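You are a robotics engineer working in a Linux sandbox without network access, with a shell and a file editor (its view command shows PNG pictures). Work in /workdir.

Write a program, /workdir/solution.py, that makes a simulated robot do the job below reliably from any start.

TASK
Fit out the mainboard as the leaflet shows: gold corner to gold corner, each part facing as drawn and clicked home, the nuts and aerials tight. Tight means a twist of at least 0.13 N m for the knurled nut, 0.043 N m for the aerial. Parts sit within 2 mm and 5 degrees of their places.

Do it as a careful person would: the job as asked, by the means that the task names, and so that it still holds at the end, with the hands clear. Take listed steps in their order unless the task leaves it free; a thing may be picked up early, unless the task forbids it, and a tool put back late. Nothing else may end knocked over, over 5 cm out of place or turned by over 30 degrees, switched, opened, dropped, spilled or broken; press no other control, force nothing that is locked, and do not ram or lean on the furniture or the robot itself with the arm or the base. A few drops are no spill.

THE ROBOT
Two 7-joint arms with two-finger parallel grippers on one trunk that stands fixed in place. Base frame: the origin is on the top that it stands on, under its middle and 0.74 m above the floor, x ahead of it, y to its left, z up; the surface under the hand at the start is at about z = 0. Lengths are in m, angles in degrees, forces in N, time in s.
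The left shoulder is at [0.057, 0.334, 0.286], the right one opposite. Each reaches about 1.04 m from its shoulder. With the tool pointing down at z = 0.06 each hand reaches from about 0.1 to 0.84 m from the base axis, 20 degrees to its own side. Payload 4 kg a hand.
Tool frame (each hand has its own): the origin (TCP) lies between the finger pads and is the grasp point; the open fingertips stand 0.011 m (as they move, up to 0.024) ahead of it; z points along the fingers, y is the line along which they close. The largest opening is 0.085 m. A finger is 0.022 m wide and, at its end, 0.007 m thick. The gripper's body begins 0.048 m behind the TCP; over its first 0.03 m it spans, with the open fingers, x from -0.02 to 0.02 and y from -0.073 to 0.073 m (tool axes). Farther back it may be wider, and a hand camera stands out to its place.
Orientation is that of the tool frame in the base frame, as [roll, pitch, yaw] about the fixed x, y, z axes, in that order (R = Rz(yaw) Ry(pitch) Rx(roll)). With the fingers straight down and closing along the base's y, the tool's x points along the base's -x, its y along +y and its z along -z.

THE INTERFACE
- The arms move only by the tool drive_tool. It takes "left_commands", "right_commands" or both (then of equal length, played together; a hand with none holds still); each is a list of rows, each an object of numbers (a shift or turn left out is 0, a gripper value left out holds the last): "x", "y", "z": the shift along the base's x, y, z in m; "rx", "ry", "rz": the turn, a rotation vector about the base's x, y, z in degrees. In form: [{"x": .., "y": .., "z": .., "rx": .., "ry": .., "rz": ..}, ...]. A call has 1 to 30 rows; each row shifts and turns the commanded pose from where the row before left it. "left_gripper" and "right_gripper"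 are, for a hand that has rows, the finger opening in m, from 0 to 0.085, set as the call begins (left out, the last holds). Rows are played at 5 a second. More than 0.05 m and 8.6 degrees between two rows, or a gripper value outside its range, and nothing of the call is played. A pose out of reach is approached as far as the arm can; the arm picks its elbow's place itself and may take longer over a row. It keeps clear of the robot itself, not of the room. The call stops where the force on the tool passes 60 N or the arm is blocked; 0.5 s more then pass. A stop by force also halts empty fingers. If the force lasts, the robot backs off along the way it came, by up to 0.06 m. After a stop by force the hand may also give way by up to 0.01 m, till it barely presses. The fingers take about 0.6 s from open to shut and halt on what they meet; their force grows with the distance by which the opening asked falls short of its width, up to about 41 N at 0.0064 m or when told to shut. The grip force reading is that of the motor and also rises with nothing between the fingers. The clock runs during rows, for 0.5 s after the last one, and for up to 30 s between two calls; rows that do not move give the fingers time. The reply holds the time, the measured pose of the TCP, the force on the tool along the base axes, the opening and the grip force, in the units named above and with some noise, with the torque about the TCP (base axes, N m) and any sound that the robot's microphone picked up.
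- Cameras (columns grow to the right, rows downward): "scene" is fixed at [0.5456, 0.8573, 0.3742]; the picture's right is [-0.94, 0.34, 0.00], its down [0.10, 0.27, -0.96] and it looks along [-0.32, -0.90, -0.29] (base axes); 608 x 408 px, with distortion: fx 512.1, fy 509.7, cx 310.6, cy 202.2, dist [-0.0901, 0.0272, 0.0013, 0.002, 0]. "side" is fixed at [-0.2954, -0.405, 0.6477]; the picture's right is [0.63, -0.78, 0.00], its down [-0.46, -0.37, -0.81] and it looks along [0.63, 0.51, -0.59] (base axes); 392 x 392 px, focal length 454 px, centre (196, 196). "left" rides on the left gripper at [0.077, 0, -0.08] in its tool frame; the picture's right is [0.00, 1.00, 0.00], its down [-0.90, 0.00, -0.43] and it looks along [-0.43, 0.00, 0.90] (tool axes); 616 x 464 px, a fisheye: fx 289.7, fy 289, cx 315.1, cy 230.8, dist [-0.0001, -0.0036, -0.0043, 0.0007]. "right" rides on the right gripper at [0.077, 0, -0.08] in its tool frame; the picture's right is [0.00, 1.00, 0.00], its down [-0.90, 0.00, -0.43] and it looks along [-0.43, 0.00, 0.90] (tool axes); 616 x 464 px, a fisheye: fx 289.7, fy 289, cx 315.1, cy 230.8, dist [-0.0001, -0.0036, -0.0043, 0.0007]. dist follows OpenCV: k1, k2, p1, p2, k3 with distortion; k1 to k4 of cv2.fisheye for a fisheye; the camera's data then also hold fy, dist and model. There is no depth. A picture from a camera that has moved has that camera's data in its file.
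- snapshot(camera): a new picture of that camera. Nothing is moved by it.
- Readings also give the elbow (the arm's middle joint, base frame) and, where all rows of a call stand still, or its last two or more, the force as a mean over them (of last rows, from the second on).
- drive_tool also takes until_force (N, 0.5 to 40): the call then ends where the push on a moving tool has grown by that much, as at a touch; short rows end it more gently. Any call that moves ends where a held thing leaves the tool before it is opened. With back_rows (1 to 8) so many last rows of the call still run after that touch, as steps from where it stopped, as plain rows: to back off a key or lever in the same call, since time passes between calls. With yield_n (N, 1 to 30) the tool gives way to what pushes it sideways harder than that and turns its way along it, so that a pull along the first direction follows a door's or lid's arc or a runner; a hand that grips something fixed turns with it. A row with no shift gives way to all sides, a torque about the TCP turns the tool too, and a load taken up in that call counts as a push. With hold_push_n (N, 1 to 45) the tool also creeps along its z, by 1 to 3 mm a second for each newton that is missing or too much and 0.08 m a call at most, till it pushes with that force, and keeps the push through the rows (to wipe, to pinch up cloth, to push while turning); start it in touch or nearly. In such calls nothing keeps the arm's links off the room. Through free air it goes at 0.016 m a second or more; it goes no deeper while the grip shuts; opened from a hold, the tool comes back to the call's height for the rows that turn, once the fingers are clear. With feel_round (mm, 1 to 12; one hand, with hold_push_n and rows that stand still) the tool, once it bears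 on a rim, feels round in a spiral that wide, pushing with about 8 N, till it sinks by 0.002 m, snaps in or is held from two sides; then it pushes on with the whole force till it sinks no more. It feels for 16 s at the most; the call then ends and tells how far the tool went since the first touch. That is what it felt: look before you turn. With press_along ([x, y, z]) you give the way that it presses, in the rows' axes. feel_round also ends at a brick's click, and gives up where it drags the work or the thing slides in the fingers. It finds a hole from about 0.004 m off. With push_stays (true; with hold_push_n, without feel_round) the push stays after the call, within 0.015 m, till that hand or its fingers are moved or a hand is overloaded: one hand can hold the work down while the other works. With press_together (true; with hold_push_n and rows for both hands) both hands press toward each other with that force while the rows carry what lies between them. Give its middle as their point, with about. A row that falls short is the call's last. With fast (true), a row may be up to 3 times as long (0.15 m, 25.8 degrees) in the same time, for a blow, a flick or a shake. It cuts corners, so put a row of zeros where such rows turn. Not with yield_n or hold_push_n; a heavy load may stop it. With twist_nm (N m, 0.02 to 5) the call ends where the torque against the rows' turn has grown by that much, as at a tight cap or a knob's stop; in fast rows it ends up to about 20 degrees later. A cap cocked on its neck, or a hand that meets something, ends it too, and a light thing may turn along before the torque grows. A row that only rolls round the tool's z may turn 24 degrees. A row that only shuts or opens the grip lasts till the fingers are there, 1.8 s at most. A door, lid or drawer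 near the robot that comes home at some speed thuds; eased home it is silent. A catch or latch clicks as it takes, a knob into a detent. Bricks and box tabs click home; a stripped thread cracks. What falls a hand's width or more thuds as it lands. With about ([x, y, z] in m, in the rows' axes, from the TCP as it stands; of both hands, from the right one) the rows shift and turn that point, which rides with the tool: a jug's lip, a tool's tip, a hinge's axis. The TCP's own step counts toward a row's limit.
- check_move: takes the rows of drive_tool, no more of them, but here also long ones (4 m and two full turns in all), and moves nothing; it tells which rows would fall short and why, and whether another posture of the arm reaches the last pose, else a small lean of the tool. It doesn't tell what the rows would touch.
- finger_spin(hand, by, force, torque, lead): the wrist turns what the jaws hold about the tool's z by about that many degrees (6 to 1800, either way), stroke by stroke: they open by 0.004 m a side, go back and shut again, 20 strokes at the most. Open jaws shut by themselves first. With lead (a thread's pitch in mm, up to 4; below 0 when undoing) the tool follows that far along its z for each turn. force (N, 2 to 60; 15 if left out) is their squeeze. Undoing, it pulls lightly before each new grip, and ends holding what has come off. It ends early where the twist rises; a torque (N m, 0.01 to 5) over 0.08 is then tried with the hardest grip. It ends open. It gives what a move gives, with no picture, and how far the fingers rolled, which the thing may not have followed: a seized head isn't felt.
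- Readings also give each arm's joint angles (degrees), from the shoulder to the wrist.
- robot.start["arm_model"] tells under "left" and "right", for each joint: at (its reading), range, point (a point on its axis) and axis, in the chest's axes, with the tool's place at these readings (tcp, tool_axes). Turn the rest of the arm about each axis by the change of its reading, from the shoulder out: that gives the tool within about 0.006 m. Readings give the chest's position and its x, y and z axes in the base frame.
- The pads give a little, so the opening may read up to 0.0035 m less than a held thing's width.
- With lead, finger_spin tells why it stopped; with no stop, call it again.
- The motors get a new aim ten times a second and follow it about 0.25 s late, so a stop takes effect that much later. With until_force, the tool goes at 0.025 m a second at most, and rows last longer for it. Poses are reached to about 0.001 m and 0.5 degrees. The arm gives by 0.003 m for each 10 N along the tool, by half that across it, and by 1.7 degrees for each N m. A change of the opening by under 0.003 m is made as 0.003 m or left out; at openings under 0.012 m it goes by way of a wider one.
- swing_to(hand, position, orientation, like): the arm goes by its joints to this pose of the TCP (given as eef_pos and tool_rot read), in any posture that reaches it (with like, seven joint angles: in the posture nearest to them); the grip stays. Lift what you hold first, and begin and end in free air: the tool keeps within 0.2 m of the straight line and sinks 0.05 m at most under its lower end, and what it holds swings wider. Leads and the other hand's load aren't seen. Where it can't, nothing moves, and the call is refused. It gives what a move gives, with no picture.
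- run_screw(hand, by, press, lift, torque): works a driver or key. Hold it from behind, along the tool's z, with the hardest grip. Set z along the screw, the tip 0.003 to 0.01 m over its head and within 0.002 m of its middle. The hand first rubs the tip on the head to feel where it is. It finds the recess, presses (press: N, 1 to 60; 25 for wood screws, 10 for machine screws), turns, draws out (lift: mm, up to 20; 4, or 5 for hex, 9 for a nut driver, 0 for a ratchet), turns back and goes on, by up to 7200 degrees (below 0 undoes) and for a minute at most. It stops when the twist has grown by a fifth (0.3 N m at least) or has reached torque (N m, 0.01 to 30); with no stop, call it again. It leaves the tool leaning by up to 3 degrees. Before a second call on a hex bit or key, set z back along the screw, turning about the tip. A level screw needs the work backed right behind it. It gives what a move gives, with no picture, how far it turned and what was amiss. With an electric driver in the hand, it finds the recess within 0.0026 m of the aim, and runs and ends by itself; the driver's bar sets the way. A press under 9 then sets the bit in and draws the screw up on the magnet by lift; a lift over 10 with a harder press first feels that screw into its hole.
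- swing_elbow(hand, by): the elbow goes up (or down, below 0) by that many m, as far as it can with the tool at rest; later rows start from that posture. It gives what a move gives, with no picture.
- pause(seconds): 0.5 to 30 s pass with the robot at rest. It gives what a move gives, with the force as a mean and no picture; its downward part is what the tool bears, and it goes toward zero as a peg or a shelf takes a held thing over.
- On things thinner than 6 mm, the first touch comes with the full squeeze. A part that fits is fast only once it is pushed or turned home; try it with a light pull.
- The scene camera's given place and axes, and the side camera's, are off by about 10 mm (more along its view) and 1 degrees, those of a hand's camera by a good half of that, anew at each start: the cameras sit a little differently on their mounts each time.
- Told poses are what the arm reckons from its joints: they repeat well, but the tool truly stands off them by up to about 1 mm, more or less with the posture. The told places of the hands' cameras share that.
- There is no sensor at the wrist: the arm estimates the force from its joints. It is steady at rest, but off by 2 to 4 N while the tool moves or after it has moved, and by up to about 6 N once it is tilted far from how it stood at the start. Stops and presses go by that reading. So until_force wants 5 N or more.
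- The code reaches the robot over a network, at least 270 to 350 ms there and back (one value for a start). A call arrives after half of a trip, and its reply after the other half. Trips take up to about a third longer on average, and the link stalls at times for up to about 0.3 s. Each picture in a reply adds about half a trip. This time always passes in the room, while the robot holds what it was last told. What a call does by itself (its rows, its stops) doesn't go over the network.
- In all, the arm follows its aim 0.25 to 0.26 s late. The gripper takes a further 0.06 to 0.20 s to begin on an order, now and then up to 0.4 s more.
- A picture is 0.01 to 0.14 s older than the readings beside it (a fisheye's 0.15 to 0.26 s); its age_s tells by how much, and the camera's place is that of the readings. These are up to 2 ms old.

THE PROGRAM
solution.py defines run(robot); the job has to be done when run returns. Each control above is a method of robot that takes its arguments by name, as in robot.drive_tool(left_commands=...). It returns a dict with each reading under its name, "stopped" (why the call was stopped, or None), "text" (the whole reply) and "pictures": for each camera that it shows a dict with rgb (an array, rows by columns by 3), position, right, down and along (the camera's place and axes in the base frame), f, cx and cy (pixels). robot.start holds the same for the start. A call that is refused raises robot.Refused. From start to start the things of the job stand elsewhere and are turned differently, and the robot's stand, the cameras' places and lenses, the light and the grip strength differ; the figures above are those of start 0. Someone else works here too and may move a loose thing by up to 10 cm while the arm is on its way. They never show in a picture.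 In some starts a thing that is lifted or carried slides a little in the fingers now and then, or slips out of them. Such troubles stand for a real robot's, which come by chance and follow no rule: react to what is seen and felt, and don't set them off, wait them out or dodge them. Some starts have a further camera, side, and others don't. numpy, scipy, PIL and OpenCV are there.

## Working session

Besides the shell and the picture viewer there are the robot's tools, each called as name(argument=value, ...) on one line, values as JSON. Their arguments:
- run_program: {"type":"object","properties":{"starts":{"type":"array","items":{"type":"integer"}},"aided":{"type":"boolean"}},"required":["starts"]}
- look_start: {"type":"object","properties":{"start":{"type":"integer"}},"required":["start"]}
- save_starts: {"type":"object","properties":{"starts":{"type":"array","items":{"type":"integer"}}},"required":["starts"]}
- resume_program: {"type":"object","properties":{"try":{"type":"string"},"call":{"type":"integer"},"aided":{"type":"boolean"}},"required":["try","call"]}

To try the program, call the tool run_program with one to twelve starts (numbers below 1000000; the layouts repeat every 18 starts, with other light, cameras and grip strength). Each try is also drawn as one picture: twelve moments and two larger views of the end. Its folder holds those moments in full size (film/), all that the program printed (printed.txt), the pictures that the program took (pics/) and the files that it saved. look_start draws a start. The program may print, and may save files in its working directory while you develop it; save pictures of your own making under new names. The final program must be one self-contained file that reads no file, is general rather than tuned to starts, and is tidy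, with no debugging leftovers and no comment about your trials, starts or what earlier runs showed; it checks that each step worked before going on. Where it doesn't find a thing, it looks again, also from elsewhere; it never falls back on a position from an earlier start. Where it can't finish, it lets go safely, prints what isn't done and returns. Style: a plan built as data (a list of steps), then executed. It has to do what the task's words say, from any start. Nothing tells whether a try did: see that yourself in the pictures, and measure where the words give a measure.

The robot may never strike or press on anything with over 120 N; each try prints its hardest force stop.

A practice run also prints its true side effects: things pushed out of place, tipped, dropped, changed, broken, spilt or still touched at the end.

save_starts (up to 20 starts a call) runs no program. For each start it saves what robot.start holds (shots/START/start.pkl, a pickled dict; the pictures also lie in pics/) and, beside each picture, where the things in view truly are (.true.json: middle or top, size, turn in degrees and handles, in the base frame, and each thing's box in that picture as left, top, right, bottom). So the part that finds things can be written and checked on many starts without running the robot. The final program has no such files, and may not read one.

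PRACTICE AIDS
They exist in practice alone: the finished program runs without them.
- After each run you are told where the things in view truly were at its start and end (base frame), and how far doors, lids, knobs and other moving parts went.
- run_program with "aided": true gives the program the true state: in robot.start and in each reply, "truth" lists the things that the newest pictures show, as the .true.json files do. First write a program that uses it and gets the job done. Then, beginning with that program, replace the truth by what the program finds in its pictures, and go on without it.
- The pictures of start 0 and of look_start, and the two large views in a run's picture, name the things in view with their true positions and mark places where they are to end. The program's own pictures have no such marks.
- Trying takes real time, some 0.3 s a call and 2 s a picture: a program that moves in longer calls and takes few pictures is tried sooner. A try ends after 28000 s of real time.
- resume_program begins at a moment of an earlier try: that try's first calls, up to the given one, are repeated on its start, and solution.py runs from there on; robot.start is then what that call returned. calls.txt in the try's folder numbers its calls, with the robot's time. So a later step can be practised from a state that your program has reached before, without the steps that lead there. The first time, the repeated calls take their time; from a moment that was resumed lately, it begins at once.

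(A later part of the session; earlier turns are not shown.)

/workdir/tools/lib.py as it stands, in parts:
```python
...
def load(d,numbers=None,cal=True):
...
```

```bash
cd /workdir; n=$(grep -n "^STEP.*aerial" runs/043_start103/log.txt | tail -1 | cut -d: -f1); tail -n +$n runs/043_start103/log.txt | grep -v '^  look\|^AGAIN' | awk '/^FOUND/{c++} c>=1' | head -75 | cut -c1-260
```

```text
FOUND aerial 5s at [391. 298.  20.] err [ 0.1 -0.4 -0.6] yaw -98 tilt 106/106
PICK aerial 0.4 0.0 left 28 [0.44 0.27 0.08] [-0.  0. -1.] fit
    9773 drive l n4  p[404.5 304.2 210.2] q[ 31  13  33 114  -9  56 -24] Fz-0.5 w85.2 stops so far: 1, the hardest at 60 N
    9776 swing l n0  p[443.6 270.8 210.3] q[ 12  17   4 106  -1  58 -62] Fz0.2 w85.2 stops so far: 1, the hardest at 60 N
    9778 drive l n1 {'left_gripper': 0.028} p[443.4 270.8 210.1] q[ 12  17   4 106  -2  58 -62] Fz0.0 w27.9 stops so far: 1, the hardest at 60 N
    9780 drive l n4  p[442.3 269.9 126.1] q[ 12  24   4 113  -2  42 -62] Fz1.1 w27.9 stops so far: 1, the hardest at 60 N
FIT hover aerial v580 s0.41 o0.34 c0.50 at [443. 270.  41.] err [-0.4 -0.1 -0.4] yaw -65 tilt 0/0
    9783 drive l n2  p[442.4 269.7 107.2] q[ 11  27   4 114  -3  39 -61] Fz1.1 w27.9 stops so far: 1, the hardest at 60 N
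    9784 drive l n2  p[443.  269.7 107.5] q[ 11  27   4 114  -3  39 -61] Fz1.4 w27.9 stops so far: 1, the hardest at 60 N
    9786 drive l n2  p[442.6 269.8 107.6] q[ 12  27   4 115  -2  39 -62] Fz0.2 w27.9 stops so far: 1, the hardest at 60 N
    9787 drive l n2  p[442.8 269.8 107.6] q[ 11  27   4 114  -3  39 -61] Fz0.1 w27.9 stops so far: 1, the hardest at 60 N
    9789 drive l n3 {'until_force': 8} p[442.7 270.1  75.9] q[ 11  31   3 116  -3  34 -60] Fz1.5 w27.9 stops so far: 1, the hardest at 60 N
    9790 drive l n2  p[442.7 270.1  75.9] q[ 11  31   3 116  -3  34 -60] Fz1.6 w27.9 stops so far: 1, the hardest at 60 N
    9792 drive l n2  p[442.7 270.1  75.8] q[ 11  31   4 116  -3  34 -61] Fz1.3 w27.9 stops so far: 1, the hardest at 60 N
    9793 drive l n1 {'left_gripper': 0.0} p[442.4 270.1  75.7] q[ 12  30   4 117  -3  33 -61] Fz1.6 w11.6 stops so far: 1, the hardest at 60 N
    9795 drive l n6  p[442.5 270.  105.5] q[ 12  27   4 115  -3  39 -61] Fz0.4 w11.6 stops so far: 1, the hardest at 60 N
CARRY 14 [0] [11.02 11.02 12.46 14.01]
    9799 drive l n12  p[316.3 192.  139.8] q[ 19  14 -10 128   3  39 -38] Fz0.1 w11.6 stops so far: 1, the hardest at 60 N
    9800 drive l n2 {'left_gripper': 0.0196} p[303.8 184.3 152.8] q[ 19  11 -13 128   3  41 -34] Fz-0.7 w19.6 stops so far: 1, the hardest at 60 N
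DROP aerial 12 14 [303. 184. 118.] 
    9804 drive l n1 {'left_gripper': 0.0} p[303.8 184.4 152.6] q[ 19  11 -13 128   3  41 -34] Fz-0.7 w0.0 stops so far: 1, the hardest at 60 N
TROUBLE forced drop
    9805 drive l n1 {'left_gripper': 0.022} p[303.8 184.4 152.5] q[ 19  11 -13 128   3  41 -34] Fz-0.6 w22.0 stops so far: 1, the hardest at 60 N
    9807 drive l n5  p[304.5 184.4 202.7] q[ 18   6 -13 122   1  52 -32] Fz0.0 w22.0 stops so far: 1, the hardest at 60 N
    9814 swing l n0  p[302.3  63.4 221.7] q[ 32  14 -19 108   5  58  96] Fz0.8 w22.0 stops so far: 1, the hardest at 60 N
    9816 drive l n1 {'left_gripper': 0.085} p[302.3  63.5 221.7] q[ 32  14 -19 108   5  58  96] Fz0.8 w85.2 stops so far: 1, the hardest at 60 N
    9818 drive l n3  p[302.6  62.7 221.6] q[ 32  14 -19 108   5  59  97] Fz1.4 w85.2 stops so far: 1, the hardest at 60 N
    9826 swing l n0  p[328.7  63.5 221.5] q[ 54  15  12 106  -4  59 -10] Fz0.2 w85.2 stops so far: 1, the hardest at 60 N
    9828 drive l n3  p[328.5  63.5 221.4] q[ 54  15  12 106  -3  59 -11] Fz0.2 w85.2 stops so far: 1, the hardest at 60 N
BOARD v581 s0.53 [-0.18  0.06  0.32  0.    0.06  0.01]
    9834 swing l n0  p[317.1  35.5 210.7] q[ 60  17  15 105  -5  58 -76] Fz0.8 w85.2 stops so far: 1, the hardest at 60 N
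    9836 drive l n3  p[317.3  35.6 204.5] q[ 60  18  15 106  -6  57 -75] Fz1.2 w85.2 stops so far: 1, the hardest at 60 N
    9840 drive l n4  p[317.7  36.  330.1] q[ 60  11  15  90  -3  79 -78] Fz0.1 w85.2 stops so far: 1, the hardest at 60 N
    9845 swing l n0  p[299.8 559.8 359.9] q[ 0  2 46 95 -2 83  7] Fz0.8 w85.2 stops so far: 1, the hardest at 60 N
    9848 swing r n0  p[367.7  72.7 330.4] q[ 43  46 -19  39   5 115 -26] Fz0.3 w85.2 stops so far: 1, the hardest at 60 N
    9851 drive r n5  p[367.7  72.8 185.3] q[ 40  49 -18  60   5  92 -26] Fz1.0 w85.2 stops so far: 1, the hardest at 60 N
    9854 drive r n5  p[367.7  72.4 330.3] q[ 43  46 -18  39   4 115 -26] Fz-0.9 w85.2 stops so far: 1, the hardest at 60 N
    9858 swing r n0  p[259.5  46.1 330.3] q[ 52  16 -32  89  29  79  -9] Fz-0.3 w85.2 stops so far: 1, the hardest at 60 N
    9860 drive r n5  p[259.4  45.9 182.9] q[ 54  26 -30 106  39  58 -25] Fz0.6 w85.2 stops so far: 1, the hardest at 60 N
    9863 drive r n2  p[261.   46.2 209.8] q[ 53  24 -31 104  37  62 -21] Fz-0.7 w85.2 stops so far: 1, the hardest at 60 N
    9868 swing r n0  p[330.1  38.5 210. ] q[ 26  32 -42  92  22  66  62] Fz0.3 w85.2 stops so far: 1, the hardest at 60 N
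    9870 drive r n3  p[330.5  38.2 192.9] q[ 27  33 -41  93  23  64  61] Fz0.5 w85.2 stops so far: 1, the hardest at 60 N
    9877 drive r n5  p[330.2  37.6 330.1] q[ 26  26 -44  76  17  85  66] Fz-1.3 w85.2 stops so far: 1, the hardest at 60 N
    9882 swing r n0  p[ 299.9 -559.9  360.1] q[-16   2  30  95  -1  83   6] Fz-0.8 w85.2 stops so far: 1, the hardest at 60 N
    9885 swing l n0  p[335.2 233.5 330.4] q[ 16  -2  -3 104   0  78  11] Fz0.8 w85.2 stops so far: 1, the hardest at 60 N
    9888 drive l n7  p[335.7 234.3 119.8] q[ 16  16  -4 130   1  34  10] Fz0.3 w85.2 stops so far: 1, the hardest at 60 N
    9891 drive l n4  p[336.2 233.9 210.3] q[ 15   5  -4 121   0  54  11] Fz-0.2 w85.2 stops so far: 1, the hardest at 60 N
    9898 swing l n0  p[309.9 233.5 210.3] q[-29   5 -53 123   5  54 123] Fz0.3 w85.2 stops so far: 1, the hardest at 60 N
    9900 drive l n5  p[308.9 233.7 119.8] q[-15  19 -44 133  24  36 103] Fz0.0 w85.2 stops so far: 1, the hardest at 60 N
FIND aerial v[587, 588, 583, 584, 586] guess 0.53 close 0.52 o0.41 c0.83 at [322. 241.  25.] err [0.3 0.5 0.1] yaw 5 tilt 90/90
FOUND aerial 7s at [322. 241.  25.] err [ 0.2  0.5 -0. ] yaw 90 tilt 90/90
PICK aerial 8.6 0.6 left 28 [0.38 0.3  0.04] [-0. -0. -1.] pass
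    9920 drive l n3  p[309.5 233.7 209.8] q[-30   6 -54 123   6  54 123] Fz0.5 w85.2 stops so far: 1, the hardest at 60 N
    9928 swing l n0  p[381.5 299.9 210.4] q[-46  20 -64 115  21  58 -14] Fz0.7 w85.2 stops so far: 1, the hardest at 60 N
    9929 drive l n1 {'left_gripper': 0.028} p[381.4 299.9 210.3] q[-46  20 -64 115  21  58 -14] Fz0.8 w27.6 stops so far: 1, the hardest at 60 N
    9932 drive l n5  p[380.4 299.9  88.3] q[-29  32 -47 126  39  38 -32] Fz0.7 w27.6 stops so far: 1, the hardest at 60 N
FIT hover aerial v589 s0.58 o0.42 c0.81 at [391. 298.  20.] err [-0.4 -0.2 -0.7] yaw -98 tilt 106/106
    9935 drive l n2  p[380.3 301.   70.1] q[-27  34 -43 127  43  34 -34] Fz0.7 w27.6 stops so far: 1, the hardest at 60 N
    9936 drive l n2  p[380.  300.4  70.6] q[-26  34 -43 128  43  34 -35] Fz0.7 w27.6 stops so far: 1, the hardest at 60 N
    9937 drive l n2  p[380.1 300.4  70.4] q[-27  34 -43 127  43  35 -34] Fz0.6 w27.6 stops so far: 1, the hardest at 60 N
    9940 drive l n3 {'until_force': 8} p[380.8 300.3  38.1] q[-21  38 -36 128  49  29 -40] Fz1.3 w27.6 stops so far: 1, the hardest at 60 N
    9941 drive l n2  p[380.9 300.3  38.3] q[-22  38 -36 128  49  29 -40] Fz1.2 w27.6 stops so far: 1, the hardest at 60 N
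    9942 drive l n2  p[379.8 300.5  38.1] q[-21  37 -36 129  49  28 -40] Fz0.3 w27.6 stops so far: 1, the hardest at 60 N
    9943 drive l n2  p[381.  300.1  39.4] q[-22  38 -37 128  48  29 -39] Fz0.1 w27.6 stops so far: 1, the hardest at 60 N
    9945 drive l n2  p[379.8 300.1  38. ] q[-21  37 -36 129  49  28 -40] Fz0.5 w27.6 stops so far: 1, the hardest at 60 N
    9946 drive l n1 {'left_gripper': 0.0} p[379.8 300.4  37.8] q[-21  37 -36 129  49  28 -40] Fz-0.3 w11.6 stops so far: 1, the hardest at 60 N
    9948 drive l n6  p[379.4 300.9  67.3] q[-26  34 -43 128  44  34 -36] Fz-0.1 w11.6 stops so far: 1, the hardest at 60 N
MEETING 3.0 [ 0.34 -0.16  0.08] [-0.21  0.8  -0.57] [-0.21 -0.8  -0.57]
CARRY 38 [0] [ 7.29  7.06  7.92  9.8   6.83  8.37 14.37 15.56 12.22 10.22]
    9957 drive l n30  p[399.4 -76.3 152.4] q[-13  57 -70 114  55  16 -14] Fz1.7 w11.6 stops so far: 1, the hardest at 60 N
    9960 drive l n8  p[ 352.  -167.1  101.1] q[ -4  76 -70 108  63  13  -4] Fz2.5 w11.6 stops so far: 1, the hardest at 60 N
    9963 swing r n0  p[ 383.4 -311.3  209.9] q[-21  36  14 104 -40  92 -46] Fz1.0 w85.2 stops so far: 1, the hardest at 60 N
    9965 drive r n1 {'right_gripper': 0.024} p[ 383.3 -311.4  209.9] q[-21  36  14 104 -40  92 -45] Fz1.1 w24.4 stops so far: 1, the hardest at 60 N
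    9966 drive r n1  p[ 382.9 -311.6  186.7] q[-21  39  14 105 -40  89 -43] Fz-0.1 w24.4 stops so far: 1, the hardest at 60 N
    9968 drive r n2  p[ 369.2 -254.8  147.5] q[-17  41  12 114 -45  78 -40] Fz0.4 w24.4 stops so far: 1, the hardest at 60 N
```

```bash
cd /workdir; cat src/60_rig.py; cat tools/drop.py
```

```text
# ---------------------------------------------------------------- moving the arms

SAFE_HEIGHT, SWING_HEIGHT = 0.21, 0.33
STILL = {"x": 0.0}
MISHAPS = ("left the tool", "was blocked", "passed its limit")
PARKED = {"left": shift(0.30, 0.56, 0.36) @ turn("z", 220) @ DOWN, "right": shift(0.30, -0.56, 0.36) @ turn("z", 140) @ DOWN}


def line(start, end, winding=0, step=0.045, angle=8.0):
    """Poses that lead from start to end; winding adds whole turns (degrees) about the upright."""
    quaternion = Rotation.from_matrix(end[:3, :3] @ start[:3, :3].T).as_quat()
    spin = (np.degrees(2 * np.arctan2(quaternion[2], quaternion[3])) + 180) % 360 - 180 + winding
    lean = pose_twist(inv(start) @ turn("z", -spin) @ end) * [0, 0, 0, 1, 1, 1]
    way = end[:3, 3] - start[:3, 3]
    count = int(np.ceil(max(np.linalg.norm(way) / step, (abs(spin) + np.degrees(np.linalg.norm(lean))) / angle, 0.01)))
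    return [pose_of(start[:3, 3] + part * way, (turn("z", part * spin) @ start @ twist_pose(part * lean))[:3, :3])
            for part in np.arange(1, count + 1) / count]


def rows_through(poses):
    steps = [np.r_[b[:3, 3] - a[:3, 3], np.degrees(pose_twist(b @ inv(a))[3:])] for a, b in zip(poses, poses[1:])]
    return [dict(zip(("x", "y", "z", "rx", "ry", "rz"), step.tolist())) for step in steps]


def at_least(pose, height):
    return raised(pose, max(0.0, height - pose[2, 3]))


def over_the_top(start, end, winding, **pace):
    up, over = at_least(start, SAFE_HEIGHT), at_least(end, SAFE_HEIGHT)
    return line(start, up, **pace) + line(up, over, winding, **pace) + line(over, end, **pace)


class Rig:
    """The robot: its latest readings, its moves and the cameras on its hands."""

    def __init__(self, robot):
        self.robot = robot
        self.reading = robot.start
        self.chains = {hand: Chain(robot.start, hand) for hand in HANDS}
        self.eyes = {hand: Eye(hand, robot.start["pictures"][hand]) for hand in HANDS}
        self.busy = None

    def pose(self, hand):
        return tool_pose(self.reading, hand)

    def width(self, hand):
        return self.reading[hand + "_gripper_width"]

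    def joints(self, hand):
        return np.radians(self.reading[hand + "_joint angles"])

    def call(self, control, **arguments):
        try:
            self.reading = getattr(self.robot, control)(**arguments)
        except self.robot.Refused as refusal:
            raise Trouble(f"{control} was refused: {refusal}") from refusal
        if any(words in (self.reading["stopped"] or "") for words in MISHAPS):
            raise Trouble(self.reading["stopped"].partition(";")[0])
        return self.reading

    def drive(self, hand, rows, **options):
        for first in range(0, len(rows), 30):
            if self.call("drive_tool", **{hand + "_commands": rows[first:first + 30]}, **options)["stopped"]:
                break
        return self.reading

    def grip(self, hand, opening):
        return self.drive(hand, [STILL], **{hand + "_gripper": float(np.clip(opening, 0, 0.085))})

    def move(self, hand, target, step=0.03, **options):
        start = self.pose(hand)
        return self.drive(hand, rows_through([start, *line(start, target, step=step)]) + [STILL], **options)

    def settle(self, hand, target):
        """Take out what the joints' friction leaves of a move."""
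        for _ in range(4):
            self.expect(hand, target, 50, 15)
            distance, angle = apart(self.pose(hand), target)
            if distance < 0.4 * MM and angle < 0.4:
                break
            self.move(hand, target)

    def expect(self, hand, target, mm=5, degrees=3):
        distance, angle = apart(self.pose(hand), target)
        if distance > mm * MM or angle > degrees:
            raise Trouble(f"the {hand} hand is {distance / MM:.0f} mm and {angle:.0f} degrees from where it should be")

    def route(self, hand, start, joints, end):
        """Which way round to turn on the way to a pose, and the posture that this ends in."""
        chain, options = self.chains[hand], []
        for winding in (0, 360, -360):
            poses = over_the_top(start, end, winding, step=0.2, angle=35)
            if len(poses) < 18:
                posture = chain.follow(joints, poses)
                options.append((min(chain.strain(posture[None])[0], 50) + 0.02 * len(poses), winding, posture))
        return min(options, key=lambda option: option[0])[1:]

    def can_visit(self, hand, stations):
        """Whether the arm can go to these poses one after the other without meeting the robot or a stop."""
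        poses, joints = [self.pose(hand)], self.joints(hand)
        for station in stations:
            winding, joints = self.route(hand, poses[-1], joints, station)
            poses += over_the_top(poses[-1], station, winding, step=0.6, angle=80)
        return self.can_follow(hand, poses[1:])

    def can_follow(self, hand, poses):
        poses = [self.pose(hand), *poses[::-1][::1 + len(poses) // 30][::-1]]
        try:
            return "fall short" not in self.robot.check_move(**{hand + "_commands": rows_through(poses)})["text"]
        except self.robot.Refused:
            return False

    def swing_over(self, hand, target):
        """Take the hand over a pose by the arm's joints, into the posture that suits that pose best."""
        posture = self.chains[hand].postures(target)[0][0]
        height = SWING_HEIGHT if np.abs(posture - self.joints(hand))[:6].max() > 0.7 else SAFE_HEIGHT
        if self.pose(hand)[2, 3] < height - 0.01:
            self.move(hand, at_least(self.pose(hand), height), step=0.045)
        over = at_least(target, height)
        self.call("swing_to", hand=hand, position=over[:3, 3].tolist(), like=np.degrees(posture).tolist(),
                  orientation=Rotation.from_matrix(over[:3, :3]).as_euler("xyz", degrees=True).tolist())

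    def get_ready(self, hand, stations, opening=None):
        """Swing over the first of the poses, set the fingers, and tell whether the arm can visit them all from there."""
        try:
            self.swing_over(hand, stations[0])
            if opening is not None and abs(self.width(hand) - opening) > 2 * MM:
                self.grip(hand, opening)
        except Trouble:
            return False
        return self.can_visit(hand, stations)

    def follow(self, hand, poses):
        self.drive(hand, rows_through([self.pose(hand), *poses]))
        self.expect(hand, poses[-1])

    def travel(self, hand, target):
        """Up, across and down to a pose in free air."""
        winding, _ = self.route(hand, self.pose(hand), self.joints(hand), target)
        self.follow(hand, over_the_top(self.pose(hand), target, winding))

    def park(self, hand):
        if apart(self.pose(hand), PARKED[hand])[0] > 0.01:
            self.swing_over(hand, PARKED[hand])

    def clear_way(self, hand):
        """Take the other arm out of this one's way."""
        self.park(OTHER[hand])
        self.busy = hand

    def look(self, hand):
        self.call("pause", seconds=0.5)
        picture = self.robot.snapshot(camera=hand)["pictures"][hand]
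        return View(self.eyes[hand], picture, self.pose(hand)[:3, 3], self.width(hand))


# ---- forced drops (development only)
import random as _rnd
FIRST, LAST = 0, 13
_DROPPED = set()
_carry = Job.carry
_R = _rnd.Random()
def _drop_carry(self, target):
    rig, hold = self.rig, self.hold
    if id(hold.part) in _DROPPED or (hold.aim == "pass" and _R.random() < 0.5):
        return _carry(self, target)
    _DROPPED.add(id(hold.part))
    follow = rig.follow
    def broken(hand, path):
        rig.follow = follow
        k = _R.randrange(min(15, len(path) - 1) if _R.random() < 0.6 else len(path) - 1)
        if k: rig.drive(hand, rows_through([rig.pose(hand), *path[:k]]))
        width = rig.width(hand)
        rig.drive(hand, rows_through(path[max(k - 1, 0):k + 2]), **{hand + "_gripper": min(0.085, width + 0.008)})
        log("DROP", hold.part.kind.name, k, len(path), (middle_of(self.held_body()) * 1000).round(), rig.reading["text"].partition("heard:")[2][:60].replace("\n", " "))
        rig.call("pause", seconds=1)
        rig.grip(hand, hold.part.kind.shut * MM)
        raise Trouble("forced drop")
    rig.follow = broken
    _carry(self, target)
Job.carry = _drop_carry
def run(robot):
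    job = Job(robot)
    _R.seed(int(robot.start["left_eef_pos"][0] * 1e4))
    undone = []
    for step in PLAN[FIRST:LAST]:
        if not job.carry_out(step):
            undone.append(step); log("FAILED", step.kind)
            with suppress(Trouble): job.regroup()
            for part in job.parts_for(step):
                if part.pose is None and part.was: part.pose = part.was.pose
            if len(undone) == 3: break
    job.finish()
    print("Not done: " + ", ".join(step.kind for step in undone) if undone else "All parts are fitted.")
```

```bash
cd /workdir; n=$(grep -n "^STEP.*aerial" runs/043_start103/log.txt | tail -1 | cut -d: -f1); tail -n +$n runs/043_start103/log.txt | grep -v '^  look\|^AGAIN' | sed 's/stops so far: 1, the hardest at 60 N//; s/ q\[[^]]*\]//' | awk '/^MEETING/{c++} c>=1' | sed -n 8,70p | cut -c1-300
```

```text
    9968 drive r n2  p[ 369.2 -254.8  147.5] Fz0.4 w24.4 
FIT held 0.49 [0.49 0.44 0.43 0.39 0.36 0.35 0.35] d[-0.33  0.21 -0.02  0.02 -0.33 -0.08] aerial v591 s0.55 o0.43 c0.71 at [ 351. -187.   99.] err [-0.5 -0.5 -1.9] yaw -94 tilt 56/56
FIT taker [0.28 0.1  1.37] aerial v590 s0.50 o0.36 c0.68 at [ 352. -187.  101.] err [-0.3 -0.4 -0.5] yaw -95 tilt 56/56
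    9973 drive r n2  p[ 365.9 -241.3  137.4] Fz0.5 w24.4 
    9975 drive r n3 {'until_force': 8} p[ 359.3 -215.9  119.5] Fz-0.2 w24.4 
    9976 drive r n2  p[ 359.  -215.2  120.7] Fz-0.4 w24.4 
    9978 drive r n2  p[ 359.2 -215.1  119.5] Fz-0.8 w24.4 
    9979 drive r n2  p[ 359.4 -216.4  120.2] Fz-0.6 w24.4 
    9980 drive r n2  p[ 359.  -215.3  119.9] Fz-0.8 w24.4 
    9982 drive r n1 {'right_gripper': 0.0} p[ 359.4 -215.3  119.8] Fz-1.0 w12.0 
    9983 drive l n1 {'left_gripper': 0.022} p[ 352.2 -167.   101.1] Fz2.1 w22.0 
    9985 drive l n8  p[372.1 -86.9 157.8] Fz2.3 w22.0 
    9987 drive l n5  p[372.8 -87.2 330.2] Fz2.1 w22.0 
    9994 swing l n0  p[300.4 560.  360.7] Fz0.3 w22.0 
CARRY 41 [0] [10.84  8.67  9.21  9.69 13.14 14.89 14.77 12.65 15.2  16.51 15.26]
    10002 drive r n30  p[273.2  67.1 126.2] Fz-0.7 w12.0 
    10005 drive r n11  p[304.3 185.2 152.5] Fz1.1 w12.0 
FIT held 0.36 [0.36 0.29 0.33 0.19 0.21 0.2  0.17] d[-0.08  0.06  0.39  0.01 -0.23  0.  ] aerial v592 s0.36 o0.26 c0.51 at [304. 185. 118.] err [ 0.2 -0.1 -0.5] yaw -63 tilt 0/0
BOARD v592 s0.42 [-0.51 -0.37  0.02 -0.   -0.1   0.08]
    10008 drive r n2  p[304.  184.7 124. ] Fz-0.7 w12.0 
    10009 drive r n2  p[302.8 186.  125.7] Fz-0.7 w12.0 
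    10010 drive r n2  p[303.1 184.4 124.1] Fz-0.6 w12.0 
    10012 drive r n2  p[303.7 185.8 125.1] Fz0.2 w12.0 
FIT held 0.37 [0.37 0.3  0.32 0.31 0.27 0.26 0.25] d[-0.11  0.08  0.03 -0.01 -0.05  0.  ] aerial v593 s0.37 o0.23 c0.57 at [304. 186.  90.] err [-0.2 -0.3 -1. ] yaw -64 tilt 0/0
BOARD v593 s0.42 [ 0.66  0.25 -0.02 -0.02 -0.07 -0.02]
    10015 drive r n2  p[303.8 185.  116.4] Fz2.0 w12.0 
    10016 drive r n2  p[303.4 185.2 117.3] Fz1.4 w12.0 
    10017 drive r n2  p[304.1 185.  116.8] Fz1.9 w12.0 
    10019 drive r n2  p[303.9 184.9 116.8] Fz2.2 w12.0 
    10020 drive r n12 {'until_force': 6} p[303.3 186.5 113.7] Fz2.3 w12.0 |stopped in row 5 (right hand): UF
GAP 9.0 (1.7)
    10022 drive r n2  p[303.6 183.7 115.8] Fz0.6 w12.0 
    10024 drive r n12 {'until_force': 6} p[304.6 185.3 112.9] Fz1.3 w12.0 |stopped in row 6 (right hand): UF
GAP 8.2 (1.0)
    10025 drive r n2  p[303.3 182.7 115.7] Fz0.3 w12.0 
    10027 drive r n12 {'until_force': 6} p[303.3 184.5 112.1] Fz1.2 w12.0 |stopped in row 5 (right hand): UF
GAP 7.4 (0.5)
    10038 drive r n5 {'hold_push_n': 10, 'press_along': [0, 0, -1], 'feel_round': 4} p[293.5 184.7 103.3] Fz2.0 w12.0 the right tool went since the first touch: [-0.0095, 0.0, -0.0085]||stopped in row 5 (right hand): it sank and bears again, or is held from two sides; the commanded pose is now the m
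GAP -1.4
    10061 finge r n0 {'by': 1080, 'force': 15, 'torque': 0.06, 'lead': 1.0} p[301.6 192.1 101.4] Fz1.8 w0.0 |fingers rolled: 210.0|strokes: 2|stopped: the grip shut on nothing
GAP -3.3
TROUBLE it does not get tight
    10063 drive r n1 {'right_gripper': 0.022} p[301.6 192.1 101.4] Fz1.8 w22.0 
    10065 drive r n5  p[301.8 194.5 150.6] Fz0.2 w22.0 
    10066 drive r n3  p[301.  194.1 210.5] Fz0.3 w22.0 
    10072 swing r n0  p[328.5  63.7 222.3] Fz-0.1 w22.0 
    10073 drive r n1 {'right_gripper': 0.085} p[328.5  63.8 222.3] Fz-0.2 w85.2 
    10075 drive r n3  p[328.6  63.7 221.3] Fz0.6 w84.8 
    10088 swing r n0  p[300.6  71.3 221.7] Fz-1.2 w85.2 
    10090 drive r n3  p[300.7  70.8 221.8] Fz0.5 w85.2 
BOARD v594 s0.52 [-0.59  0.31 -0.3   0.03 -0.06 -0.15]
    10094 drive r n4  p[300.6  70.2 330.6] Fz-0.3 w85.2 
    10100 swing r n0  p[ 300.  -560.7  360.5] Fz-0.6 w85.2 
    10105 swing l n0  p[317.3  35.2 329.9] Fz0.5 w22.0 
    10106 drive l n1 {'left_gripper': 0.085} p[317.6  35.5 329.9] Fz0.5 w85.2 
    10109 drive l n5  p[317.1  36.  205.4] Fz1.8 w85.2 
    10112 drive l n4  p[317.1  36.  329.9] Fz-0.1 w85.2 
    10118 swing l n0  p[299.5 560.6 360.2] Fz0.8 w85.2 
    10121 swing r n0  p[367.9  73.3 330. ] Fz0.1 w85.2 
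    10123 drive r n5  p[368.3  71.7 185.4] Fz0.8 w84.8 
    10127 drive r n5  p[367.3  71.9 330.2] Fz-0.7 w85.2 
    10130 swing r n0  p[260.5  46.  330.2] Fz-0.4 w84.8 
    10132 drive r n5  p[258.4  45.8 183. ] Fz1.4 w84.8 
```

```bash
cd /workdir; n=$(grep -n "^STEP.*aerial" runs/043_start103/log.txt | tail -1 | cut -d: -f1); tail -n +$n runs/043_start103/log.txt | sed 's/stops so far: 1, the hardest at 60 N//; s/ q\[[^]]*\]//' | grep '^GAP\|feel_round\|finge\|^FIT held\|^BOARD\|^TROUBLE' | cut -c1-240 | sed 's/\[0\.[0-9 .]*\] d/ d/'; grep -c . runs/043_start103/log.txt; ls runs/043_start103 | grep -v pkl
```

```text
TROUBLE forced drop
BOARD v572 s0.52 [-0.04 -0.88  0.27  0.01  0.03  0.11]
TROUBLE forced drop
BOARD v581 s0.53 [-0.18  0.06  0.32  0.    0.06  0.01]
FIT held 0.49  d[-0.33  0.21 -0.02  0.02 -0.33 -0.08] aerial v591 s0.55 o0.43 c0.71 at [ 351. -187.   99.] err [-0.5 -0.5 -1.9] yaw -94 tilt 56/56
FIT held 0.36  d[-0.08  0.06  0.39  0.01 -0.23  0.  ] aerial v592 s0.36 o0.26 c0.51 at [304. 185. 118.] err [ 0.2 -0.1 -0.5] yaw -63 tilt 0/0
BOARD v592 s0.42 [-0.51 -0.37  0.02 -0.   -0.1   0.08]
FIT held 0.37  d[-0.11  0.08  0.03 -0.01 -0.05  0.  ] aerial v593 s0.37 o0.23 c0.57 at [304. 186.  90.] err [-0.2 -0.3 -1. ] yaw -64 tilt 0/0
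BOARD v593 s0.42 [ 0.66  0.25 -0.02 -0.02 -0.07 -0.02]
GAP 9.0 (1.7)
GAP 8.2 (1.0)
GAP 7.4 (0.5)
    10038 drive r n5 {'hold_push_n': 10, 'press_along': [0, 0, -1], 'feel_round': 4} p[293.5 184.7 103.3] Fz2.0 w12.0 the right tool went since the first touch: [-0.0095, 0.0, -0.0085]||stopped in row 5 (right hand): it sank and bears again
GAP -1.4
    10061 finge r n0 {'by': 1080, 'force': 15, 'torque': 0.06, 'lead': 1.0} p[301.6 192.1 101.4] Fz1.8 w0.0 |fingers rolled: 210.0|strokes: 2|stopped: the grip shut on nothing
GAP -3.3
TROUBLE it does not get tight
BOARD v594 s0.52 [-0.59  0.31 -0.3   0.03 -0.06 -0.15]
FIT held 0.53  d[-0.05  0.07  0.79 -0.    0.33  0.13] aerial v604 s0.60 o0.48 c0.76 at [ 432. -185.   93.] err [-0.1 -1.3 -0.3] yaw -73 tilt 48/48
FIT held 0.34  d[-0.13  0.08  0.04 -0.03 -0.22  0.  ] aerial v605 s0.34 o0.25 c0.47 at [305. 185. 116.] err [ 0.1  1.  -0.6] yaw -94 tilt 1/0
BOARD v605 s0.44 [ 0.31 -0.26 -0.   -0.   -0.02  0.15]
FIT held 0.39  d[-0.1   0.06 -0.13  0.01  0.06  0.  ] aerial v606 s0.39 o0.27 c0.57 at [304. 185.  89.] err [-0.4  0.9 -0.4] yaw -94 tilt 0/0
BOARD v606 s0.41 [-0.05 -0.21  0.27 -0.02 -0.05 -0.07]
GAP 9.0 (1.6)
GAP 8.2 (0.5)
    10300 drive r n5 {'hold_push_n': 10, 'press_along': [0, 0, -1], 'feel_round': 4} p[294.3 186.9 103.9] Fz1.4 w11.6 the right tool went since the first touch: [-0.0096, 0.0017, -0.0086]||stopped in row 5 (right hand): it sank and bears ag
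GAP -0.6
    10324 finge r n0 {'by': 1080, 'force': 15, 'torque': 0.06, 'lead': 1.0} p[303.6 192.1 100.2] Fz1.1 w0.0 |fingers rolled: 210.0|strokes: 2|stopped: the grip shut on nothing
GAP -4.3
TROUBLE it does not get tight
BOARD v607 s0.52 [-0.23  0.47 -0.16  0.04 -0.02 -0.06]
FIT held 0.53  d[-0.31  0.09  0.75 -0.02 -0.05 -0.04] aerial v617 s0.57 o0.41 c0.79 at [ 377. -135.  104.] err [ 0.1  1.4 -1.6] yaw 157 tilt 45/45
FIT held 0.26  d[-0.13  0.09 -0.16 -0.01 -0.09 -0.  ] aerial v618 s0.26 o0.18 c0.37 at [304. 185. 117.] err [-0.2 -0.6  1.2] yaw 163 tilt 0/1
BOARD v618 s0.54 [ 0.82 -0.51 -0.19  0.04  0.01  0.15]
FIT held 0.20  d[-0.08  0.07 -0.05 -0.02 -0.07 -0.  ] aerial v619 s0.20 o0.15 c0.27 at [303. 185.  89.] err [-0.5 -0.2  0.9] yaw 163 tilt 0/1
TROUBLE it is not to be seen in the fingers as it should be
FIT held 0.52  d[-0.03 -0.05 -0.14 -0.01 -0.03 -0.  ] aerial v620 s0.52 o0.34 c0.77 at [ 345. -160.   85.] err [-0.4 -0.8  1. ] yaw 163 tilt 0/1
BOARD v621 s0.53 [-0.27  0.46 -0.11  0.02  0.03 -0.06]
FIT held 0.34  d[-0.14  0.06  0.34  0.04 -0.41  0.  ] aerial v624 s0.34 o0.22 c0.52 at [303. 185. 117.] err [ 0.4  0.6 -0.3] yaw 73 tilt 1/0
BOARD v624 s0.43 [-0.31 -0.42  0.   -0.   -0.01 -0.06]
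FIT held 0.37  d[-0.11  0.06  0.28  0.02 -0.17  0.  ] aerial v625 s0.37 o0.23 c0.60 at [304. 186.  89.] err [-0.2 -0.2 -0.2] yaw 73 tilt 0/1
BOARD v625 s0.43 [ 0.4   0.2   0.71 -0.02 -0.04  0.02]
GAP 9.7 (0.1)
    10668 drive r n5 {'hold_push_n': 10, 'press_along': [0, 0, -1], 'feel_round': 4} p[293.1 186.3 104.3] Fz0.9 w12.0 the right tool went since the first touch: [-0.0104, 0.0012, -0.01]||stopped in row 5 (right hand): it sank and bears agai
GAP -0.9
    10691 finge r n0 {'by': 1080, 'force': 15, 'torque': 0.06, 'lead': 1.0} p[303.  190.1 101.4] Fz1.3 w0.0 |fingers rolled: 210.0|strokes: 2|stopped: the grip shut on nothing
GAP -3.8
TROUBLE it does not get tight
BOARD v626 s0.52 [-0.37  0.08 -0.34  0.02 -0.02 -0.16]
FIT held 0.52  d[-0.3   0.15  0.5  -0.03  0.14 -0.06] aerial v636 s0.54 o0.36 c0.81 at [ 433. -189.  108.] err [0.2 0.6 0.8] yaw 121 tilt 55/55
FIT held 0.32  d[0.18 0.06 1.54 0.03 0.24 0.  ] aerial v637 s0.32 o0.22 c0.47 at [305. 186. 115.] err [ 0.6 -0.8 -0.6] yaw 102 tilt 0/0
BOARD v637 s0.45 [ 0.2  -0.4   0.06  0.01 -0.    0.07]
FIT held 0.41  d[-0.06  0.06  0.16 -0.01 -0.01 -0.  ] aerial v638 s0.41 o0.27 c0.62 at [304. 185.  89.] err [ 0.6 -0.5 -1. ] yaw 101 tilt 0/0
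BOARD v638 s0.41 [ 0.19  0.19  0.27 -0.02 -0.03  0.07]
GAP 7.9 (1.3)
GAP 10.1 (0.4)
    10922 drive r n5 {'hold_push_n': 10, 'press_along': [0, 0, -1], 'feel_round': 4} p[296.2 192.1 104.6] Fz0.2 w11.6 the right tool went since the first touch: [-0.007, 0.0071, -0.0111]||stopped in row 5 (right hand): it sank and bears aga
GAP -1.4
    10983 finge r n0 {'by': 1080, 'force': 15, 'torque': 0.06, 'lead': 1.0} p[297.2 193.7 106.2] Fz0.8 w18.5 |fingers rolled: 930.0|strokes: 6
GAP 0.2
    11053 finge r n0 {'by': 1080, 'force': 15, 'torque': 0.06, 'lead': 1.0} p[295.6 194.2 107.1] Fz-0.3 w18.5 |fingers rolled: 900.0|strokes: 6
GAP 1.1
    11124 finge r n0 {'by': 1080, 'force': 15, 'torque': 0.06, 'lead': 1.0} p[296.1 193.1 107.8] Fz0.0 w18.5 |fingers rolled: 900.0|strokes: 6
GAP 1.8
    11194 finge r n0 {'by': 1080, 'force': 15, 'torque': 0.06, 'lead': 1.0} p[292.8 191.8 109.7] Fz-0.6 w18.5 |fingers rolled: 900.0|strokes: 6
GAP 3.7
    11264 finge r n0 {'by': 1080, 'force': 15, 'torque': 0.06, 'lead': 1.0} p[291.1 189.  109.5] Fz0.7 w18.5 |fingers rolled: 900.0|strokes: 6
GAP 3.5
    11333 finge r n0 {'by': 1080, 'force': 15, 'torque': 0.06, 'lead': 1.0} p[292.2 188.5 111.3] Fz1.0 w18.5 |fingers rolled: 900.0|strokes: 6
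GAP 5.3
    11403 finge r n0 {'by': 1080, 'force': 15, 'torque': 0.06, 'lead': 1.0} p[293.  189.5 112.2] Fz-0.4 w18.5 |fingers rolled: 900.0|strokes: 6
GAP 6.2
    11473 finge r n0 {'by': 1080, 'force': 15, 'torque': 0.06, 'lead': 1.0} p[291.8 187.9 113.2] Fz0.4 w18.5 |fingers rolled: 900.0|strokes: 6
GAP 7.2
TROUBLE it does not get tight
BOARD v639 s0.52 [-0.21 -0.06 -0.33  0.02  0.02 -0.06]
TROUBLE it is no longer where it was
BOARD v671 s0.52 [ 0.56 -0.13 -0.43  0.    0.05  0.11]
FIT held 0.61  d[-0.67 -0.05  4.32  0.02  0.17  0.01] aerial v719 s0.64 o0.55 c0.75 at [ 344. -159.   52.] err [ 0.4  0.7 -5.3] yaw -89 tilt 90/89
FIT held 0.63  d[ 0.18  0.04  0.35 -0.06 -0.15  0.11] aerial v752 s0.63 o0.55 c0.72 at [ 439. -160.   56.] err [-0.7  0.8 -2.2] yaw -105 tilt 90/90
FIT held 0.53  d[-0.83  0.13 -0.13 -0.   -0.25 -0.05] aerial v755 s0.55 o0.40 c0.73 at [ 351. -137.  107.] err [ 0.   1.  -1.5] yaw 50 tilt 48/48
FIT held 0.37  d[-0.03  0.13  0.2  -0.01  0.25 -0.01] aerial v756 s0.37 o0.29 c0.48 at [304. 184. 117.] err [ 0.5 -0.2  0.7] yaw 45 tilt 0/1
BOARD v756 s0.54 [-0.13  0.23  0.6   0.1   0.13  0.11]
FIT held 0.35  d[-0.07  0.09 -0.16  0.01  0.17 -0.01] aerial v757 s0.35 o0.25 c0.50 at [303. 184.  90.] err [0.3 0.2 1. ] yaw 45 tilt 0/0
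BOARD v757 s0.54 [-0.12 -0.17 -0.29  0.08  0.08  0.03]
GAP 12.1 (0.5)
    13079 drive l n5 {'hold_push_n': 10, 'press_along': [0, 0, -1], 'feel_round': 4} p[299.  195.6 104.6] Fz1.0 w12.0 the left tool went since the first touch: [-0.004, 0.0107, -0.012]||stopped in row 5 (left hand): it sank and bears again,
GAP 0.0
    13104 finge l n0 {'by': 1080, 'force': 15, 'torque': 0.06, 'lead': 1.0} p[299.4 195.5 101.7] Fz0.3 w0.0 |fingers rolled: 280.0|strokes: 2|stopped: the grip shut on nothing
GAP -2.9
TROUBLE it does not get tight
BOARD v758 s0.52 [ 0.28  0.08  0.24 -0.04  0.04 -0.11]
4995
calls.txt
film
film.png
log.txt
pics
printed.txt
solution.py
```

```bash
cd /workdir; for d in runs/042_* runs/043_start106 runs/043_start110; do echo == $d; awk '/^STEP.*aerial/{f=1} f' $d/log.txt | sed 's/stops so far: 1, the hardest at 60 N//; s/ q\[[^]]*\]//' | grep '^GAP\|feel_round\|^STEP' | awk '/^STEP/{printf "\n"; next} /^GAP/{printf "%s%s ", $2,$3; next} {match($0,/touch: \[[^]]*\]/); printf "FEEL%s ", substr($0,RSTART+7,RLENGTH-7)}'; echo; done
```

```text
== runs/042_start100

== runs/042_start102

1.2(0.3) -0.5 -1.2 -1.4 
1.7(0.4) 0.0 -0.4 -0.6 
== runs/042_start105

3.5(0.2) 1.4 0.7 0.6 
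3.3(0.3) 2.2 2.0 1.8 
== runs/042_start108

2.6(0.3) 1.0 0.3 0.3 
2.3(0.1) -0.7 -1.0 -1.1 
== runs/042_start109

0.8(0.7) 0.0 -0.3 -0.5 
2.2(0.6) 1.1 1.1 1.0 
== runs/042_start99

1.1(0.6) 0.1 -0.1 -0.2 
0.9(0.7) 0.5 -0.0 -0.0 
== runs/043_start106

3.3(0.4) 3.6 3.6 3.4 
2.1(0.7) 2.6 1.7 1.7 
== runs/043_start110

6.0(0.4) 5.6 5.6 5.5 
2.4(0.4) 0.8 0.4 0.2 
```

```bash
cd /workdir; export OMP_NUM_THREADS=1; python3 - <<'E'
import pickle, cv2, numpy as np
ims=[]
for n in (592,593,594,757):
    d=pickle.load(open(f'runs/043_start103/v{n:03d}.pkl','rb')); ims.append(d['pic']['rgb'])
    if n==593:
        for t in d['truth']: print(t['name'], np.round(t.get('centre',[0]),3), t.get('yaw'), t.get('tilt'))
im=np.vstack([np.hstack(ims[:2]),np.hstack(ims[2:])])
cv2.imwrite('tmp/a.png', im[...,::-1])
E
```

```text
mainboard test stand [0.316 0.071 0.021] -90.0 0
processor [0.332 0.133 0.025] -90.0 0
heat sink [0.332 0.133 0.047] 90.0 0
memory module [0.326 0.091 0.03 ] 90.0 123
memory module [0.312 0.169 0.035] -89.0 53
graphics card [0.237 0.124 0.054] -90.0 0
power module [0.351 0.008 0.039] -90.0 0
solid-state drive [ 0.356 -0.039  0.06 ] -90.0 0
boot stick [ 0.261 -0.039  0.043] 90.0 0
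small fan [0.332 0.133 0.067] -90.0 0
knurled nut [0.39  0.133 0.047] 150.0 0
aerial [0.322 0.241 0.025] 170.0 90
knurled nut [0.274 0.133 0.047] 17.0 0
aerial [0.304 0.186 0.091] -26.0 0
lid catch [0.236 0.405 0.009] -90.0 0
timer knob [0.298 0.427 0.007] -90.0 0
```

View /workdir/tmp/a.png

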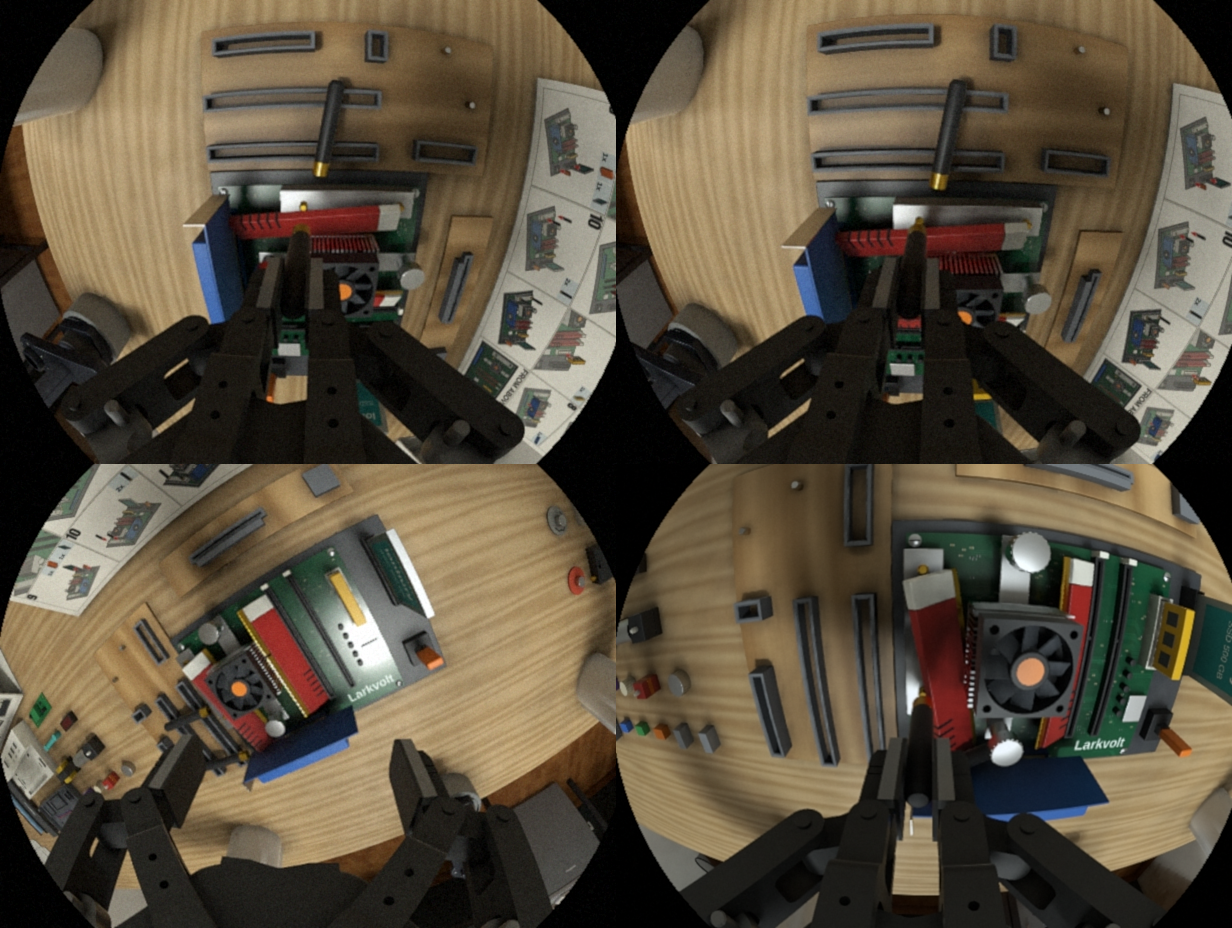

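```bash
cd /workdir; awk '/^STEP.*memory/{f=1} /^STEP.*power/{f=0} f' runs/043_start103/log.txt | sed 's/stops so far: 1, the hardest at 60 N//; s/ q\[[^]]*\]//' | awk '/^PICK/{print; next} /^FOUND|^TROUBLE|^FIT hover/{print; next} /until_force|hold_push|gripper.: 0.0\}/{print}' | cut -c1-220 | head -64
```

```text
PICK memory module 2.1 2.0 left 23 [0.29 0.22 0.05] [ 0. -0. -1.] fit
FIT hover memory module v180 s0.55 o0.46 c0.65 at [292. 224.  22.] err [-0.6  0.3 -0.9] yaw 0 tilt 0/2
    3160 drive l n3 {'until_force': 8} p[292.1 224.7  45.8] Fz0.2 w22.7 
    3164 drive l n1 {'left_gripper': 0.0} p[292.5 223.6  47.1] Fz0.7 w7.2 
    3175 drive l n1 {'left_gripper': 0.0} p[330.3  54.1 134.5] Fz0.6 w0.0 
TROUBLE forced drop
FOUND memory module 16s at [328.  61.  30.] err [-0.4  0.5  0.1] yaw -1 tilt 123/123
PICK memory module 7.8 4.5 left 23 [0.32 0.27 0.05] [-0.45  0.   -0.89] fit
FIT hover memory module v189 s0.56 o0.48 c0.65 at [292. 266.  22.] err [-0.7  0.5 -0.8] yaw -0 tilt 0/2
    3329 drive l n3 {'until_force': 8} p[315.1 266.2  48.5] Fz1.2 w23.1 
    3333 drive l n1 {'left_gripper': 0.0} p[315.5 265.7  48.6] Fz0.3 w7.2 
    3343 drive l n1 {'left_gripper': 0.0} p[341.  127.1 138.1] Fz0.6 w0.0 
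TROUBLE forced drop
FOUND memory module 15s at [314. 139.  34.] err [-0.1 -0.2 -0.8] yaw -1 tilt 45/48
PICK memory module 18.6 12.0 right 50 [0.38 0.05 0.05] [-0.03  0.54 -0.84] pass
FIT hover memory module v198 s0.59 o0.52 c0.66 at [328.  60.  30.] err [ 0.3 -0.4  0.5] yaw -1 tilt 123/123
    3488 drive r n3 {'until_force': 8} p[380.7  49.3  53.3] Fz1.5 w50.1 
    3494 drive r n1 {'right_gripper': 0.0} p[377.4  48.2  48.3] Fz-0.6 w0.0 
TROUBLE the fingers did not get it
FOUND memory module 15s at [328.  61.  27.] err [-0.2 -5.6 -2.9] yaw 179 tilt 44/123
PICK memory module 31.0 2.0 left 0 [0.28 0.14 0.07] [ 0. -0. -1.] slide
    3637 drive l n1 {'left_gripper': 0.0} p[281.5 135.6 210.3] Fz0.6 w0.0 
FIT hover memory module v207 s0.18 o0.09 c0.40 at [313. 141.  34.] err [ 0.4 -1.9 -0.8] yaw 0 tilt 45/38
TROUBLE it is no longer where it was
FOUND memory module 15s at [313. 144.  34.] err [-0.1  0.5 -0.5] yaw -0 tilt 36/38
PICK memory module 13.5 0.0 left 0 [0.33 0.06 0.07] [-0. -0. -1.] slide
    3761 drive l n1 {'left_gripper': 0.0} p[327.9  60.8 209.8] Fz0.0 w0.0 
FIT hover memory module v216 s0.61 o0.52 c0.72 at [327.  62.  27.] err [-0.9 -5.2 -3.2] yaw 179 tilt 44/123
    3769 drive l n10 {'until_force': 6} p[327.7  60.9  61.4] Fz1.4 w0.0 stopped in row 8 (left hand): UF
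    3771 drive l n8 {'hold_push_n': 8, 'press_along': [0, 0, -1]} p[356.1  50.6  53.8] Fz3.8 w0.0 
FOUND memory module 17s at [328.  68.  30.] err [-0.6  0.7  0.2] yaw -1 tilt 124/123
PICK memory module 23.7 16.9 right 50 [0.38 0.06 0.05] [-0.04  0.56 -0.83] pass
FIT hover memory module v223 s0.68 o0.63 c0.74 at [328.  68.  30.] err [-1.   0.6  0.3] yaw -1 tilt 124/123
    3903 drive r n3 {'until_force': 8} p[380.6  54.5  56.4] Fz-1.3 w50.4 stopped in row 3 (right hand): UF
TROUBLE the fingers did not get it
FOUND memory module 16s at [328.  68.  30.] err [-0.6  0.8  0.2] yaw -0 tilt 123/123
PICK memory module 30.5 1.5 left 0 [0.3  0.07 0.06] [-0. -0. -1.] slide
    4049 drive l n1 {'left_gripper': 0.0} p[296.1  65.8 210.3] Fz-0.5 w0.0 
FIT hover memory module v232 s0.69 o0.58 c0.83 at [328.  67.  30.] err [-0.6  0.4 -0. ] yaw -0 tilt 123/123
    4056 drive l n10 {'until_force': 6} p[296.3  65.2  63.2] Fz1.1 w0.0 stopped in row 6 (left hand): UF
    4059 drive l n8 {'hold_push_n': 8, 'press_along': [0, 0, -1]} p[285.4  37.8  51.7] Fz0.4 w0.0 
FOUND memory module 16s at [328.  68.  30.] err [-0.9  0.7  0.4] yaw -1 tilt 124/123
PICK memory module 18.6 2.1 left 0 [0.28 0.14 0.07] [ 0. -0. -1.] slide
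    4158 drive l n1 {'left_gripper': 0.0} p[280.1 141.  330.6] Fz-0.2 w0.0 
FIT hover memory module v239 s0.58 o0.54 c0.61 at [313. 143.  34.] err [-0.4  0.1 -0.7] yaw -0 tilt 37/38
    4166 drive l n11 {'until_force': 6} p[280.6 141.   73.3] Fz1.1 w0.0 stopped in row 7 (left hand): UF
    4168 drive l n8 {'hold_push_n': 8, 'press_along': [0, 0, -1]} p[254.  154.5  68.2] Fz2.5 w0.0 
FOUND memory module 16s at [312. 145.  35.] err [ 0.2  0.1 -1.3] yaw -0 tilt 43/45
PICK memory module 25.3 19.2 right 50 [0.38 0.06 0.05] [-0.04  0.55 -0.83] pass
FIT hover memory module v246 s0.59 o0.51 c0.68 at [329.  67.  31.] err [-0.  -0.1  0.5] yaw -0 tilt 124/123
    4295 drive r n3 {'until_force': 8} p[381.1  55.9  55.5] Fz-1.6 w50.4 stopped in row 3 (right hand): UF
TROUBLE the fingers did not get it
FOUND memory module 18s at [328.  68.  30.] err [-0.7  0.6  0.1] yaw -0 tilt 122/123
PICK memory module 21.3 15.2 right 44 [0.3  0.05 0.05] [-0.04  0.53 -0.85] pass
FIT hover memory module v255 s0.61 o0.50 c0.76 at [329.  67.  31.] err [-0.5 -0.1  0.6] yaw -0 tilt 122/123
    4468 drive r n3 {'until_force': 8} p[296.2  49.8  53.2] Fz-0.6 w44.5 
    4474 drive r n1 {'right_gripper': 0.0} p[294.3  54.9  53.6] Fz-2.1 w0.0 
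TROUBLE the fingers did not get it
FOUND memory module 15s at [328.  71.  26.] err [-0.4 -4.7 -4. ] yaw 178 tilt 60/123
PICK memory module 21.1 2.1 left 0 [0.28 0.14 0.07] [-0.  0. -1.] slide
    4620 drive l n1 {'left_gripper': 0.0} p[279.8 140.9 210.2] Fz-0.3 w0.0 
FIT hover memory module v264 s0.19 o0.10 c0.36 at [313. 145.  35.] err [-1.  -6.6 -0.2] yaw 1 tilt 43/39
TROUBLE it is no longer where it was
FOUND memory module 15s at [314. 153.  33.] err [-0.1  0.7 -1.7] yaw -1 tilt 37/39
```

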